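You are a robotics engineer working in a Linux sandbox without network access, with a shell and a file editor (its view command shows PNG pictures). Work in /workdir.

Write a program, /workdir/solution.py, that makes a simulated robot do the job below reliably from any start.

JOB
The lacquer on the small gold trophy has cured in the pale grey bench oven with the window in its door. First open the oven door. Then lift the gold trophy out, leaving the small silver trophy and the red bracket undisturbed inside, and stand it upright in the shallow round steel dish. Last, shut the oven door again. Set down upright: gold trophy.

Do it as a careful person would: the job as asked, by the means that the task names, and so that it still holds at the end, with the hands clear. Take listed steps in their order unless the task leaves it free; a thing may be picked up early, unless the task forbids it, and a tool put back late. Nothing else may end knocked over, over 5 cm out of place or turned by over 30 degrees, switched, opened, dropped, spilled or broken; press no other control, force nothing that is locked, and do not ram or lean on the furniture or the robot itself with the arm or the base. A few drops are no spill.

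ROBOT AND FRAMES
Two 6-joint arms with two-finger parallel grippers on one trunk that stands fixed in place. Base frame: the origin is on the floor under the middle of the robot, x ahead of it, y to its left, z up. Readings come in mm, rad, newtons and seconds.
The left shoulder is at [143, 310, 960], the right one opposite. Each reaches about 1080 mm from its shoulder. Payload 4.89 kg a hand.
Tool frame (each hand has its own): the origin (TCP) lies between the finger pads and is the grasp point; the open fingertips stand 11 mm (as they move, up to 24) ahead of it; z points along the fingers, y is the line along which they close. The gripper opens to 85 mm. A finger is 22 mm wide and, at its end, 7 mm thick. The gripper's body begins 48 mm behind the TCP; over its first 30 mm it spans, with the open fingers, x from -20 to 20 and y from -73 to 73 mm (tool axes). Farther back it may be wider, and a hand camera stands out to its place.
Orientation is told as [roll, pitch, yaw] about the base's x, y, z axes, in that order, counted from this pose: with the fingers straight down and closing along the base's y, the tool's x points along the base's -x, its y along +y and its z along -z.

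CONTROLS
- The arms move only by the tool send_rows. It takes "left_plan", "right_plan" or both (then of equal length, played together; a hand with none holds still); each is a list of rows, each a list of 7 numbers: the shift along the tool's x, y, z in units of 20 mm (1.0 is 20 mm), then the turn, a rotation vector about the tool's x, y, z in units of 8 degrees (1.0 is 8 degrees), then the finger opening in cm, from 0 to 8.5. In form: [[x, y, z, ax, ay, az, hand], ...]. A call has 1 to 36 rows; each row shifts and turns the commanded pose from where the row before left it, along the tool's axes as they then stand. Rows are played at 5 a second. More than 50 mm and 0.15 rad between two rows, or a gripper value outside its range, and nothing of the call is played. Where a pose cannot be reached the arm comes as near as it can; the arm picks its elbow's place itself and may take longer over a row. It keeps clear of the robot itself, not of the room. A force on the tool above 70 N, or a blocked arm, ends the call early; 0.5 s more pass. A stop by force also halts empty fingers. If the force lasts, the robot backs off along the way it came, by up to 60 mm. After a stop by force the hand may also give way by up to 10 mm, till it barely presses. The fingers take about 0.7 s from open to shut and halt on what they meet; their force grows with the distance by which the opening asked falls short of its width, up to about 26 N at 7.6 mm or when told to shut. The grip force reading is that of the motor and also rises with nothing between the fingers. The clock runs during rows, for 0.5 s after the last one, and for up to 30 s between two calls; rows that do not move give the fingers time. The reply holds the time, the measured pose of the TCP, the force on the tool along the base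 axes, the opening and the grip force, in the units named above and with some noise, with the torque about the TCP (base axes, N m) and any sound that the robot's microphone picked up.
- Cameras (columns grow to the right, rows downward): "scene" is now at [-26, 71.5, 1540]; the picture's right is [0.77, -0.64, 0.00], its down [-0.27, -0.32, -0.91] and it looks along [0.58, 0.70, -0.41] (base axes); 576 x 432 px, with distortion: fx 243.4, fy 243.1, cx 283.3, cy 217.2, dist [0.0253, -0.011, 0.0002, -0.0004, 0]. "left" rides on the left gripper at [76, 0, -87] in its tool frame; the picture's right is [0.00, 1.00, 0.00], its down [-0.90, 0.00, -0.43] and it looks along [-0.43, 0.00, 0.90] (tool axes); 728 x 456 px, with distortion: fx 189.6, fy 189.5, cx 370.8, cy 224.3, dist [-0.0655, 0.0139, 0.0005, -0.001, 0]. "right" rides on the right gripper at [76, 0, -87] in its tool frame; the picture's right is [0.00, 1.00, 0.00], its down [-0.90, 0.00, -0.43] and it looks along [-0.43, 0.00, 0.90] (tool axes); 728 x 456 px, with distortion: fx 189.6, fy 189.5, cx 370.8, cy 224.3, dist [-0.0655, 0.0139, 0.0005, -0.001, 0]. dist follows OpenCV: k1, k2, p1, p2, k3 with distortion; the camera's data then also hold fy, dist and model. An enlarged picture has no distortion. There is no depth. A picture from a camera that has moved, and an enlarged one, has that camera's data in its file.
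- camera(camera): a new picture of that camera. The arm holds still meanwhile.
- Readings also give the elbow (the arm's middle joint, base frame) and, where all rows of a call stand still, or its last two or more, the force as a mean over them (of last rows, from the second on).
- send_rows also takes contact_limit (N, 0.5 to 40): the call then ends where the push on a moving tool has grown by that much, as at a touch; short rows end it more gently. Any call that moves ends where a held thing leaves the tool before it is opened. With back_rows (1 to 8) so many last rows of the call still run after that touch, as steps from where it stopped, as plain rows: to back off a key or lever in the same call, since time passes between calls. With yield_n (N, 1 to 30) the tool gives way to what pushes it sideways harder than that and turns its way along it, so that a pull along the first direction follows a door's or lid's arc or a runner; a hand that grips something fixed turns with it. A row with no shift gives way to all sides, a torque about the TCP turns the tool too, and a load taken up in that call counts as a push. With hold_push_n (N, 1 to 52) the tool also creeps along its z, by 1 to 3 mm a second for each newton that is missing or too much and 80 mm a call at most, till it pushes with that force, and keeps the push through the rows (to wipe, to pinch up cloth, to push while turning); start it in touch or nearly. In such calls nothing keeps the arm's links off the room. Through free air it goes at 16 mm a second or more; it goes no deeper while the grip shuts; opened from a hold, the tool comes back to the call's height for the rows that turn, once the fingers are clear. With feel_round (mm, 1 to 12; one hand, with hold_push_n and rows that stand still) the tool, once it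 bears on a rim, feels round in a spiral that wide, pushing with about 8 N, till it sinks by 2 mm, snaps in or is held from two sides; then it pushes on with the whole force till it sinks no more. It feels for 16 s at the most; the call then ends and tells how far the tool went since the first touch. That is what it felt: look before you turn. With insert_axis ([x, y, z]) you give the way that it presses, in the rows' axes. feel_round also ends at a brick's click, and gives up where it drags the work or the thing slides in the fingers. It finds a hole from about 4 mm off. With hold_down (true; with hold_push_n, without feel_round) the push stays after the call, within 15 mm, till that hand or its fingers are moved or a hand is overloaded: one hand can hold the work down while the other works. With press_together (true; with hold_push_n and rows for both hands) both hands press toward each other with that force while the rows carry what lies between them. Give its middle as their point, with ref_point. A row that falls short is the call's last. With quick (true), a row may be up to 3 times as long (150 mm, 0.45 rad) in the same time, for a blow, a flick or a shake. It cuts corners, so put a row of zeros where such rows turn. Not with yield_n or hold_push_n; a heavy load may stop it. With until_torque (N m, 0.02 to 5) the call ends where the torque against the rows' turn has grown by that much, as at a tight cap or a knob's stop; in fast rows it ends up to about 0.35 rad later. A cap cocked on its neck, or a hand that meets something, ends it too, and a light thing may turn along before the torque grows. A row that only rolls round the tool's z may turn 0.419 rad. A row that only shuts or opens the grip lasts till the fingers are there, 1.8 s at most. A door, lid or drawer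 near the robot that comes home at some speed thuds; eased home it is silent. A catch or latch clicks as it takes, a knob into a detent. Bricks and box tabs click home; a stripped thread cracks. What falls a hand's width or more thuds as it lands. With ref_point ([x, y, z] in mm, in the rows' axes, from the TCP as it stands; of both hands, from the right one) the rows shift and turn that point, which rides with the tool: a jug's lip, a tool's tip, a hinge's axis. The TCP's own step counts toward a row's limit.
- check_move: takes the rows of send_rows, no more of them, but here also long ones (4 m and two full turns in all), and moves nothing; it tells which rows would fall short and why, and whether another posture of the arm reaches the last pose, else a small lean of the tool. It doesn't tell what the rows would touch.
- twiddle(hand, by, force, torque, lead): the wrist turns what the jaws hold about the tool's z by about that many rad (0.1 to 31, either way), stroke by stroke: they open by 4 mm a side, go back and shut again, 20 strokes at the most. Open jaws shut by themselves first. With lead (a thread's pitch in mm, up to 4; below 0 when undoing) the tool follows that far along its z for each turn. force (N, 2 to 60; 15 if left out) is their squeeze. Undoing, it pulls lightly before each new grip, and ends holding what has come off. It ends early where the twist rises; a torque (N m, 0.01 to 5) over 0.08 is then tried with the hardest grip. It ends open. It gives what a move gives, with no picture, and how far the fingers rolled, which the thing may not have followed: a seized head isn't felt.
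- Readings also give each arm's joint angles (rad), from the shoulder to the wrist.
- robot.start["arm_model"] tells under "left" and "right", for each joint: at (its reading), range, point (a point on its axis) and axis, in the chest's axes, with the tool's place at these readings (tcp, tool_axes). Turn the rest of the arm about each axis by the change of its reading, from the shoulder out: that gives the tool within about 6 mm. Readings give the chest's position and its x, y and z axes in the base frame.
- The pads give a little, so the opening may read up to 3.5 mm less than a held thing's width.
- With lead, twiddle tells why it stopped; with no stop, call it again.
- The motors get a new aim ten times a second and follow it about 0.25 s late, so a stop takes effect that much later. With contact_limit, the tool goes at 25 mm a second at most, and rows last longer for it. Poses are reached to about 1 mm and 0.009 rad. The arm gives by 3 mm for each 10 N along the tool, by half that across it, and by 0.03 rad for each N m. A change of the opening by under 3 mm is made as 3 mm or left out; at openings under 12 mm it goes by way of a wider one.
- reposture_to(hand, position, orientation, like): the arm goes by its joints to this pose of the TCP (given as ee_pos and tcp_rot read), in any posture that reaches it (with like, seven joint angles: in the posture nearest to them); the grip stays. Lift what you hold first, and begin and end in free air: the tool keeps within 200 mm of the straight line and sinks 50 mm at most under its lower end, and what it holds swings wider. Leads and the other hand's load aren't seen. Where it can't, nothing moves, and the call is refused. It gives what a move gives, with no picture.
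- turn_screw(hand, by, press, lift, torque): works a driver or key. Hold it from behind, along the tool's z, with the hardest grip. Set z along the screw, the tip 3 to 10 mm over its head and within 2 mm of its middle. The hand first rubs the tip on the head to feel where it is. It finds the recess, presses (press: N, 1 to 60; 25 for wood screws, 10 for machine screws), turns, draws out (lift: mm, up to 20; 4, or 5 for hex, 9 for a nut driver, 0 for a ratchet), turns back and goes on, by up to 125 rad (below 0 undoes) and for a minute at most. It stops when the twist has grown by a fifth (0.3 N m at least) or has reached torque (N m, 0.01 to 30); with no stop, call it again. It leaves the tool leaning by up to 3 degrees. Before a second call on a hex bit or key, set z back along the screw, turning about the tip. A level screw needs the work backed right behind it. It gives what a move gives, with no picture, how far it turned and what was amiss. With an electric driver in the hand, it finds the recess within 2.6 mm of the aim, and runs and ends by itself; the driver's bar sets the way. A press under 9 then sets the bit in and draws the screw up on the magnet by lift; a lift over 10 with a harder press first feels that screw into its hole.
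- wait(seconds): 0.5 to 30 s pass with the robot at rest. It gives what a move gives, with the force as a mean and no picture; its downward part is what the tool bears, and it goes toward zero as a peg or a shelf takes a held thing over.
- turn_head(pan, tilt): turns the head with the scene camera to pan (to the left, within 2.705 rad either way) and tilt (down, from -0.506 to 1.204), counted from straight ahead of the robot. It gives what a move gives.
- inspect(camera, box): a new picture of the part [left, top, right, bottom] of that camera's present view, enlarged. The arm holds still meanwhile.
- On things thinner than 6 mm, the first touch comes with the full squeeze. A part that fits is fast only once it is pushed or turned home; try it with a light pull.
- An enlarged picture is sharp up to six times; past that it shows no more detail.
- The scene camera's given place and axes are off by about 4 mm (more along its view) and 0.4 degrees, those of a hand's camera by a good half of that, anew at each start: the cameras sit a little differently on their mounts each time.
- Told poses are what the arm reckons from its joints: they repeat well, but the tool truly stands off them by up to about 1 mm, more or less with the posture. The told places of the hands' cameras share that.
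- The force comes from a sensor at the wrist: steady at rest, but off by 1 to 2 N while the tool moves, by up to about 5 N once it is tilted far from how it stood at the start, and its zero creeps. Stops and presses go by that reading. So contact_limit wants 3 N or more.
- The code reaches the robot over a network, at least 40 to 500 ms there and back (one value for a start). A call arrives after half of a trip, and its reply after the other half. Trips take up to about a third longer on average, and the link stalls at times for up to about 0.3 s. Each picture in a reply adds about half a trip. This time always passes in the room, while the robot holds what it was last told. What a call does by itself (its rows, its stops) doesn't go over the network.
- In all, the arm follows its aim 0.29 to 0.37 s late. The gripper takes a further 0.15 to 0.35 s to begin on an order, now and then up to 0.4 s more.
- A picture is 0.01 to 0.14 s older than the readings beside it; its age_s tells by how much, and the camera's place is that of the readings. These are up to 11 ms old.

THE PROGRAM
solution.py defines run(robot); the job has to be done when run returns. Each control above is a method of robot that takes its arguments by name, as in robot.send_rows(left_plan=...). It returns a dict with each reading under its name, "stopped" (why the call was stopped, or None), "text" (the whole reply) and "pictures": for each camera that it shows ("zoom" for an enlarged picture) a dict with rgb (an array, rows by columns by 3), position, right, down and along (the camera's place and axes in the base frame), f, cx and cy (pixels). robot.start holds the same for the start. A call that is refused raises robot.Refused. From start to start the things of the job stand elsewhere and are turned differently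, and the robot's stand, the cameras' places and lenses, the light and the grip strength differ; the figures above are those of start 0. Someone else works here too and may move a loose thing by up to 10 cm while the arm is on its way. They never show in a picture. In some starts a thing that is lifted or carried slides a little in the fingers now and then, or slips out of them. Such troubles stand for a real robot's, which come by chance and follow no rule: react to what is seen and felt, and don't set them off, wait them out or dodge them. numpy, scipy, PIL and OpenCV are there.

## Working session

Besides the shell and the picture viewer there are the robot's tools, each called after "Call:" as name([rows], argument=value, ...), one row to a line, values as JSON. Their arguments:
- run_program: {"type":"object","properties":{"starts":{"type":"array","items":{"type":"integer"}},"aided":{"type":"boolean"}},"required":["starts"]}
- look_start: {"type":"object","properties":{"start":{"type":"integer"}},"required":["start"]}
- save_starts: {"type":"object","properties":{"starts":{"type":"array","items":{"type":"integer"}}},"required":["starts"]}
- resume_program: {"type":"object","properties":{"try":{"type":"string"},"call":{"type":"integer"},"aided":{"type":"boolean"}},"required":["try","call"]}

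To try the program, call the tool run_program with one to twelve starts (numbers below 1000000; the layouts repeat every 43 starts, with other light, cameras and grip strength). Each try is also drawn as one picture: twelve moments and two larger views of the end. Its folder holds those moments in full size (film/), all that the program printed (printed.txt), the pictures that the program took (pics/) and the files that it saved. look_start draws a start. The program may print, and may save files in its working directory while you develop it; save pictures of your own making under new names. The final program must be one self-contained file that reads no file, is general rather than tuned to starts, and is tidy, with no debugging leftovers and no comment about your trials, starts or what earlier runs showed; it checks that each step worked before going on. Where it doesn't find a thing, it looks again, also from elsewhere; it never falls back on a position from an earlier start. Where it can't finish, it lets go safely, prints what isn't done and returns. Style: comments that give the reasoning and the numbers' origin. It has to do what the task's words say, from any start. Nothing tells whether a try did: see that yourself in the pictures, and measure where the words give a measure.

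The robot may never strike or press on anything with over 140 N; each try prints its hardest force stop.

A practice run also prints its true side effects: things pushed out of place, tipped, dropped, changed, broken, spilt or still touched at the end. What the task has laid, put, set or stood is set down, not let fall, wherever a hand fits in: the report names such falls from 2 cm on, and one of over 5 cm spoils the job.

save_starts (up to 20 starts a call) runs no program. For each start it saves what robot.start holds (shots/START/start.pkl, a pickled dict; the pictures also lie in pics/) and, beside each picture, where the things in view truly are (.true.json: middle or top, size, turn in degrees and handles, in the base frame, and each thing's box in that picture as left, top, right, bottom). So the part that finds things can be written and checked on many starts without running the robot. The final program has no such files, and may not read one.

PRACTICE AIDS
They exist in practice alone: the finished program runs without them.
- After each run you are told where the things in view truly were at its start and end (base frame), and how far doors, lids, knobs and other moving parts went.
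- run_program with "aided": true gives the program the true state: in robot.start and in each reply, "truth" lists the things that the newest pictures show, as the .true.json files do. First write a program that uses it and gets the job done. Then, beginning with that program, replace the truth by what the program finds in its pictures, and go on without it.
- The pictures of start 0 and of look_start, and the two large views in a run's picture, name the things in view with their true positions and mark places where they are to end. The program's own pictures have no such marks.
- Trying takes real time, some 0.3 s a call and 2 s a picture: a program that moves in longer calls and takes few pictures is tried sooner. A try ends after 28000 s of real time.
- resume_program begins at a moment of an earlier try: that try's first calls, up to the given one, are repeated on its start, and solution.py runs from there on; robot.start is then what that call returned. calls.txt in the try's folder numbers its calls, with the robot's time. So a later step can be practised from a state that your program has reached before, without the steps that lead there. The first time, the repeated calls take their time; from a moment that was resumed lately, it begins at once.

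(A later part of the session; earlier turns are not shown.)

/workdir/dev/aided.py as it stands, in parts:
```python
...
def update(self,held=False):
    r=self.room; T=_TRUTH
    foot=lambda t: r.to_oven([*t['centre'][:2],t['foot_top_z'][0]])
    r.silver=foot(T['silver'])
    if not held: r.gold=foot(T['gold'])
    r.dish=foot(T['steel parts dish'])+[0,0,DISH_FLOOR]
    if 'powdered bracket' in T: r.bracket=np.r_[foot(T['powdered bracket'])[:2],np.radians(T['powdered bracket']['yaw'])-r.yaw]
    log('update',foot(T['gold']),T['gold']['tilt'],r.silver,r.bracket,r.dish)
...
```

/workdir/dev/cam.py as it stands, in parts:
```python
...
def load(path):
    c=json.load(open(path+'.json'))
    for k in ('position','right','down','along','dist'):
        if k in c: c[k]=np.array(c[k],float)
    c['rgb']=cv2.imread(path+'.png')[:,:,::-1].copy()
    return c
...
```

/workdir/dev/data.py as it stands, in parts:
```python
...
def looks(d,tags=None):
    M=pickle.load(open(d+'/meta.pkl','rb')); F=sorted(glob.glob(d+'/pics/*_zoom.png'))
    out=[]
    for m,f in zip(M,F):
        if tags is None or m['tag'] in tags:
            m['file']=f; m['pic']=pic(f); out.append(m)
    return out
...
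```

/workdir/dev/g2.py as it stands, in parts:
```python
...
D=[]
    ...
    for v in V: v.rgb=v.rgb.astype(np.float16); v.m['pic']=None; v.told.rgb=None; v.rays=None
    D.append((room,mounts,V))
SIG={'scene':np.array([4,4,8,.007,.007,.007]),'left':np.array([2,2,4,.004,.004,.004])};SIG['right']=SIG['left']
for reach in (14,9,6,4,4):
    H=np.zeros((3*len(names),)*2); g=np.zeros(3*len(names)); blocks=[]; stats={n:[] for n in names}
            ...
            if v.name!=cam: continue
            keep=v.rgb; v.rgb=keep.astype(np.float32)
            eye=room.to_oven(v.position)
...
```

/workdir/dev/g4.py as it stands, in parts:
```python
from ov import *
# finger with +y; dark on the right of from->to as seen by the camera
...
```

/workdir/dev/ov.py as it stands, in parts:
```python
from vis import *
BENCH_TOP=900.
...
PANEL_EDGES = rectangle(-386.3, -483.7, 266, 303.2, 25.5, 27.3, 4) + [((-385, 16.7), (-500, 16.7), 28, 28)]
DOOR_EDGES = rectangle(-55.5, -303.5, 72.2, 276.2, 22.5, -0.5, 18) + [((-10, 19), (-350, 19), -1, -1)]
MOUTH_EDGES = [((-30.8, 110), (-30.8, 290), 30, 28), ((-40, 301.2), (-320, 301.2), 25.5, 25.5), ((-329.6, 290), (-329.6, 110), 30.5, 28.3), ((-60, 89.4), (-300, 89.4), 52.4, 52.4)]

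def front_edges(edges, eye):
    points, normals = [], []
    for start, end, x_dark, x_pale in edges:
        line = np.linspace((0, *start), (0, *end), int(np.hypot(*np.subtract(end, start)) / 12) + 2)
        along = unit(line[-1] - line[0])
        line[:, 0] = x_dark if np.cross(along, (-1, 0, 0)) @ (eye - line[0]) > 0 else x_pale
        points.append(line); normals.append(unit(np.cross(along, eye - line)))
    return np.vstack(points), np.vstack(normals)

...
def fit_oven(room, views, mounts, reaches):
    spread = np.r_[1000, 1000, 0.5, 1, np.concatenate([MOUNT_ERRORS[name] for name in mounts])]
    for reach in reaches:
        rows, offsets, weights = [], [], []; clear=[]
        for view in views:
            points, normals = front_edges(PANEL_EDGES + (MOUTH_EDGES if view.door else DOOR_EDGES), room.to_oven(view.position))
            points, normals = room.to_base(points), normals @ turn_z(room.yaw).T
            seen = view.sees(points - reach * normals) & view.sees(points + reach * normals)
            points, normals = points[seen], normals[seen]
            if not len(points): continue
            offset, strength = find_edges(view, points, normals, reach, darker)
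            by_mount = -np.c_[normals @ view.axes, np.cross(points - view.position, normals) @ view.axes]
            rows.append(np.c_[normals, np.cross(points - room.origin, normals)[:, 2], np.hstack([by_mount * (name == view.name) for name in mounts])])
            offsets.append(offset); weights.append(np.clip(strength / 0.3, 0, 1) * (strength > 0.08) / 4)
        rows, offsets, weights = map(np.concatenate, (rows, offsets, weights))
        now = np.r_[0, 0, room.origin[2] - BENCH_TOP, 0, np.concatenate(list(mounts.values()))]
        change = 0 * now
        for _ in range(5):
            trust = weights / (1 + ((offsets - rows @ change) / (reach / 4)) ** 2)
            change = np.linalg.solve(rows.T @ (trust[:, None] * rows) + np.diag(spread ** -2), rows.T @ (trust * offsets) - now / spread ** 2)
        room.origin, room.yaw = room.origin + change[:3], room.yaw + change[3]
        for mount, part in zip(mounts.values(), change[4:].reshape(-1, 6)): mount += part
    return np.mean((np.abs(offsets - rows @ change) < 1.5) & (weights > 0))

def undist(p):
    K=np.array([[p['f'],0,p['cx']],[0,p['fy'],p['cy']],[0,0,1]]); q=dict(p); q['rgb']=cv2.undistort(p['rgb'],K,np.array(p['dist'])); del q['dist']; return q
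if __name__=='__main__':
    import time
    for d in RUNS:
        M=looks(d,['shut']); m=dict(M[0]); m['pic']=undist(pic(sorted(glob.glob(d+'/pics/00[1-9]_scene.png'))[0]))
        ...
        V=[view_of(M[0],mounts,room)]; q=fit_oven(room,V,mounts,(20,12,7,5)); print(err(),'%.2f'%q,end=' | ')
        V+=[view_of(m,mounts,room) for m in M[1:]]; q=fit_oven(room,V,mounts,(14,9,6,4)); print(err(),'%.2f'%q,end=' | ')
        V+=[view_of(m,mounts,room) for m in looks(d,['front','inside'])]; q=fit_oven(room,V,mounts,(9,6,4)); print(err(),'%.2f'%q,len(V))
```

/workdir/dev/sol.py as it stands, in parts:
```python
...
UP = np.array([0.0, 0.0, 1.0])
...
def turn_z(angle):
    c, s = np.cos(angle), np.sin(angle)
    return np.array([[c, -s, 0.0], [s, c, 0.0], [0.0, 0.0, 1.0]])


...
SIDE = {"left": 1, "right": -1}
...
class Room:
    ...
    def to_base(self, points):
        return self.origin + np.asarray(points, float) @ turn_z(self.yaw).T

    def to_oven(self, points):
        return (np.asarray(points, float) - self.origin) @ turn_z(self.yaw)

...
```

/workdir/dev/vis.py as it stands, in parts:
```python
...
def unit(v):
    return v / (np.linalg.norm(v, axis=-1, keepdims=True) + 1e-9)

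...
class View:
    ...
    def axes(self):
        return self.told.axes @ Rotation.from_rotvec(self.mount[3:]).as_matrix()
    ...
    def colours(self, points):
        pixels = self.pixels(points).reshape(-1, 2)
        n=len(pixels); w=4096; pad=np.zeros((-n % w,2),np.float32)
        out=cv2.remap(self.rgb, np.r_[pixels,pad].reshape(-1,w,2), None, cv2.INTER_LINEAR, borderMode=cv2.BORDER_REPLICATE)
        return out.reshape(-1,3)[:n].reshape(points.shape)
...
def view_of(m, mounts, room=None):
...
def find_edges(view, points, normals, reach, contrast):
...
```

```bash
cd /workdir/dev; python3 - <<'EOF'
s=open('ov.py').read()
s=s.replace("def front_edges(","""FINGER_EDGES = np.array([[(12, 43.4, 5), (12, 43.4, -23)], [(-10, 42.3, -15), (-10, 42.3, 5)], [(-7, 42.4, 10.5), (9, 42.4, 10.5)],
   [(12, 43.4, -27.1), (12, 46.9, -27.1)], [(12, 6, -49.5), (12, 13, -49.5)], [(12, 52, -4), (12, 52, -21)]])
def finger_edges(tool, eye):
    P0,A=tool; eye=(eye-P0)@A; P=[];N=[]
    for a,b in FINGER_EDGES:
        for sy in (1,-1):
            L=np.linspace(a,b,6)*(1,sy,1); P.append(L); N.append(unit(np.cross(unit(L[-1]-L[0]),eye-L))*sy)
    return P0+np.vstack(P)@A.T, np.vstack(N)@A.T
def finger_views(d,mounts):
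    out=[]
    for h in SIDE:
        p=undist(pic(d+'/pics/000_%s.png'%h)); v=View(p,mounts[h]); v.name=h
        k=int(d.split('start')[1])%43; s=pickle.load(open('/workdir/shots/%d/start.pkl'%k,'rb'))
        m=[m for m in pickle.load(open(d+'/meta.pkl','rb'))]; z=[(a,f) for a,f in zip(m,sorted(glob.glob(d+'/pics/*_zoom.json'))) if a['camera']==h]
        if not z: continue
        a,f=z[0]; j=json.load(open(f)); P0,A=a['tool'][h]; Rc=A.T@np.c_[j['right'],j['down'],j['along']]; t=A.T@(j['position']-P0)
        A=v.told.axes@Rc.T; v.tool=(v.told.position-A@t,A); out.append(v)
    return out
def front_edges(""")
s=s.replace("""            points, normals = front_edges(PANEL_EDGES + (MOUTH_EDGES if view.door else DOOR_EDGES), room.to_oven(view.position))
            points, normals = room.to_base(points), normals @ turn_z(room.yaw).T
""","""            fingers = hasattr(view,'tool')
            if fingers: points, normals = finger_edges(view.tool, view.position)
            else:
                points, normals = front_edges(PANEL_EDGES + (MOUTH_EDGES if view.door else DOOR_EDGES), room.to_oven(view.position))
                points, normals = room.to_base(points), normals @ turn_z(room.yaw).T
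""")
s=s.replace("find_edges(view, points, normals, reach, darker)","find_edges(view, points, normals, reach/(2 if fingers else 1), darker)")
s=s.replace("rows.append(np.c_[normals, np.cross(points - room.origin, normals)[:, 2], ","rows.append(np.c_[np.c_[normals, np.cross(points - room.origin, normals)[:, 2]]*(not fingers), ")
s=s.replace("(strength > 0.08) / 4)","(strength > 0.08) / (0.6 if fingers else 2)**2)")
s=s.replace("V+=[view_of(m,mounts,room) for m in M[1:]];","V+=finger_views(d,mounts)+[view_of(m,mounts,room) for m in M[1:]];")
s=s.replace("'%.2f'%q,len(V))\n","'%.2f'%q,len(V)); ALL[d]=(room.origin,room.yaw,mounts)\n    pickle.dump(ALL,open('fits.pkl','wb'))\n").replace("    import time\n","    import time; ALL={}\n")
open('ov.py','w').write(s)
EOF
(ulimit -v 1400000; python3 ov.py | cut -d'|' -f3-)
```

```text
 [-0.59 -1.47 -0.71] -0.01 0.96 | [-0.55 -1.42 -0.72] -0.02 0.96 4
 [ 0.56 -0.29 -0.42]  0.10 0.98 | [0.18 0.27 0.24]  0.13 0.90 14
 [ 0.33 -0.75 -0.5 ] -0.13 0.98 | [ 0.17 -0.32 -0.1 ] -0.02 0.93 14
 [ 1.45  0.81 -0.02]  0.02 0.97 | [ 1.25 -0.15  0.22]  0.14 0.93 14
 [0.28 0.9  0.03]  0.20 0.97 | [ 0.09  0.57 -0.13]  0.32 0.94 14
 [ 0.69 -0.2   0.05]  0.00 0.99 | [ 0.37 -0.    0.2 ]  0.06 0.93 14
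 [ 0.45 -0.2  -0.06] -0.00 0.94 | [ 0.22 -0.16 -0.17]  0.07 0.91 14
 [0.39 1.04 0.03]  0.02 0.98 | [ 0.26  0.84 -0.12]  0.12 0.92 14
 [-0.93 -1.23 -0.82]  0.05 0.98 | [-0.79 -0.59 -0.65]  0.10 0.92 14
 [-0.5  -0.39 -1.03]  0.06 0.96 | [-0.16  0.35 -0.9 ]  0.11 0.87 14
 [-0.7  -1.44 -0.51]  0.02 0.96 | [-0.66 -0.71 -0.53]  0.09 0.93 14
 [-0.2  -0.04 -0.25]  0.23 0.97 | [ 0.41  0.69 -0.09]  0.10 0.89 14
 [ 0.55  0.61 -0.59]  0.22 0.98 | [ 0.61  0.14 -1.03]  0.21 0.93 14
 [ 0.71  0.34 -0.35] -0.24 0.97 | [ 0.06  0.76 -0.02] -0.04 0.93 14
 [1.51 0.01 0.45]  0.24 0.95 | [0.91 0.3  0.86]  0.20 0.92 14
 [ 0.16  0.66 -0.33]  0.07 0.96 | [ 0.1   0.61 -0.17]  0.18 0.90 14
 [ 0.45  0.58 -0.49] -0.01 0.98 | [ 0.37 -0.64 -0.61]  0.06 0.91 14
 [1.13 0.16 0.58]  0.30 0.98 | [0.16 0.19 0.37]  0.25 0.91 14
 [-0.18  1.53 -0.35]  0.19 0.96 | [-0.18  0.49 -0.45]  0.23 0.93 14
 [ 1.53 -0.74 -0.05] -0.03 0.97 | [ 0.57 -0.08  0.1 ]  0.08 0.93 14
 [ 0.08  0.02 -0.3 ]  0.31 0.96 | [-0.25  0.39 -0.35]  0.24 0.89 14
 [ 0.66 -0.3   0.19]  0.08 0.98 | [ 0.66 -0.34  0.17]  0.11 0.94 14
```

```bash
cd /workdir/dev; python3 - <<'EOF'
s=open('g2.py').read()
s=s.replace("from vis import *","from ov import *")
s=s.replace("    D.append((room,mounts,V))","    D.append((room,mounts,V+finger_views(d,mounts)))")
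s=s.replace("            keep=v.rgb;","""            if hasattr(v,'tool'):
                Pb,mb=finger_edges(v.tool,v.position); off,s=find_edges(v,Pb,mb,reach/2,darker)
                A.append(np.zeros((len(s),3*len(names))));Bm.append(-np.c_[mb@v.axes,np.cross(Pb-v.position,mb)@v.axes]);r.append(off);w.append(np.clip(s/0.3,0,1)/(1+(off/(reach/6))**2)/.6**2); continue
            keep=v.rgb;""")
s=s.replace("(14,9,6,4,4)","(14,10,7,5,4,4,4)")
open('g2.py','w').write(s)
EOF
(ulimit -v 1900000; python3 g2.py | cut -c1-150)
cat > g5.py <<'EOF'
from ov import *
F=pickle.load(open('fits.pkl','rb')); ims=[]
for d in RUNS[1:]:
    o,y,mounts=F[d]
    L=looks(d,['near'])
    if not L: continue
    m=L[0]; v=view_of(m,mounts); t=m['truth']['gold']; foot=np.array([*t['centre'][:2],t['foot_top_z'][0]])
    e=v.position-foot; side=unit(np.cross(UP,e)); a,b=np.meshgrid(np.arange(-40,40,.25),np.arange(115,-15,-.25))
    im=np.clip(255*(v.colours(foot+a[...,None]*side+b[...,None]*UP)[...,::-1]/255)**.7,0,255).astype(np.uint8).copy()
    for zz in range(0,120,10): c=int((115-zz)/.25); cv2.line(im,(0,c),(10,c),(0,0,255)); cv2.putText(im,str(zz),(12,c+4),0,.35,(0,0,255))
    for yy in range(-30,40,10): c=int((yy+40)/.25); cv2.line(im,(c,0),(c,10),(0,0,255))
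    cv2.putText(im,'%s h%.0f d%.0f yaw%.0f'%(d[-2:],e[2],np.hypot(*e[:2]),t['yaw']-np.degrees(np.arctan2(e[1],e[0]))),(40,25),0,.5,(0,255,0)); ims.append(im)
cv2.imwrite('v.png',np.vstack([np.hstack(ims[i:i+6]) for i in (0,6,12)]))
EOF
python3 g5.py
```

```text
14 6.133384375135926
10 3.2131629177951377
7 2.1697504961004683
5 0.7719901542680748
4 0.49292873223165723
4 0.3258027118705666
4 0.1517560085725504
dL [-385.89   23.87   27.46] | scene  168 mad 0.15 med -0.14 s 0.70 | hand dark - | pale  277 mad 0.38 med 0.13 s 0.53
dR [-483.16   26.04   27.  ] | scene  171 mad 0.08 med 0.01 s 0.79 | hand dark  174 mad 0.50 med 0.04 s 0.39 | pale -
dT [302.83  22.53  27.31] | scene  378 mad 0.13 med -0.01 s 0.52 | hand dark  299 mad 0.28 med -0.01 s 0.37 | pale  302 mad 0.39 med 0.14 s 0.29
dB [265.9   25.16  26.93] | scene  386 mad 0.08 med 0.00 s 0.63 | hand dark  584 mad 0.37 med 0.00 s 0.34 | pale   42 mad 0.31 med 0.01 s 0.26
pB [17.72 27.   27.53] | scene  473 mad 0.17 med 0.00 s 0.65 | hand dark - | pale  922 mad 0.40 med 0.01 s 0.29
wL [-55.05  23.97  -0.01] | scene  310 mad 0.22 med 0.02 s 0.34 | hand dark  279 mad 0.31 med 0.02 s 0.13 | pale    8 mad 0.56 med 0.42 s 0.89
wR [-303.16   23.13   -0.79] | scene  325 mad 0.53 med 0.25 s 0.34 | hand dark  622 mad 0.96 med -0.01 s 0.17 | pale -
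wT [275.85  24.     0.57] | scene  420 mad 0.11 med 0.03 s 0.55 | hand dark - | pale  880 mad 0.37 med -0.03 s 0.31
wB [73.15 21.07  0.  ] | scene  347 mad 0.11 med 0.07 s 0.45 | hand dark  705 mad 0.35 med -0.03 s 0.27 | pale -
oB [19.49  0.   -1.4 ] | scene  639 mad 0.10 med 0.01 s 0.69 | hand dark - | pale 1199 mad 0.39 med 0.03 s 0.38
cL [-30.79  30.23  27.  ] | scene  355 mad 0.38 med -0.21 s 0.10 | hand dark 1095 mad 0.84 med 0.34 s 0.05 | pale -
cR [-329.25   30.71   28.36] | scene  357 mad 0.34 med -0.30 s 0.24 | hand dark 1424 mad 0.39 med 0.07 s 0.21 | pale  321 mad 0.38 med -0.15 s 0.47
cT [301.05  25.62  25.67] | scene  523 mad 0.10 med -0.03 s 0.86 | hand dark 2253 mad 0.39 med -0.07 s 0.34 | pale 1493 mad 0.60 med 0.11 s 0.44
sh [91.33 50.   49.73] | scene  462 mad 0.20 med 0.07 s 0.76 | hand dark - | pale 3578 mad 0.53 med -0.05 s 0.44
scene [-0.47  0.82  2.17 -0.15 -0.07  0.04] [1.67 1.59 4.22 0.21 0.22 0.2 ]
left [ 0.8   0.25 -0.16 -0.07 -0.03 -0.09] [1.21 1.78 3.03 0.2  0.14 0.14]
right [ 0.27 -0.29  0.12 -0.08  0.    0.01] [1.47 0.98 2.86 0.21 0.12 0.15]
```

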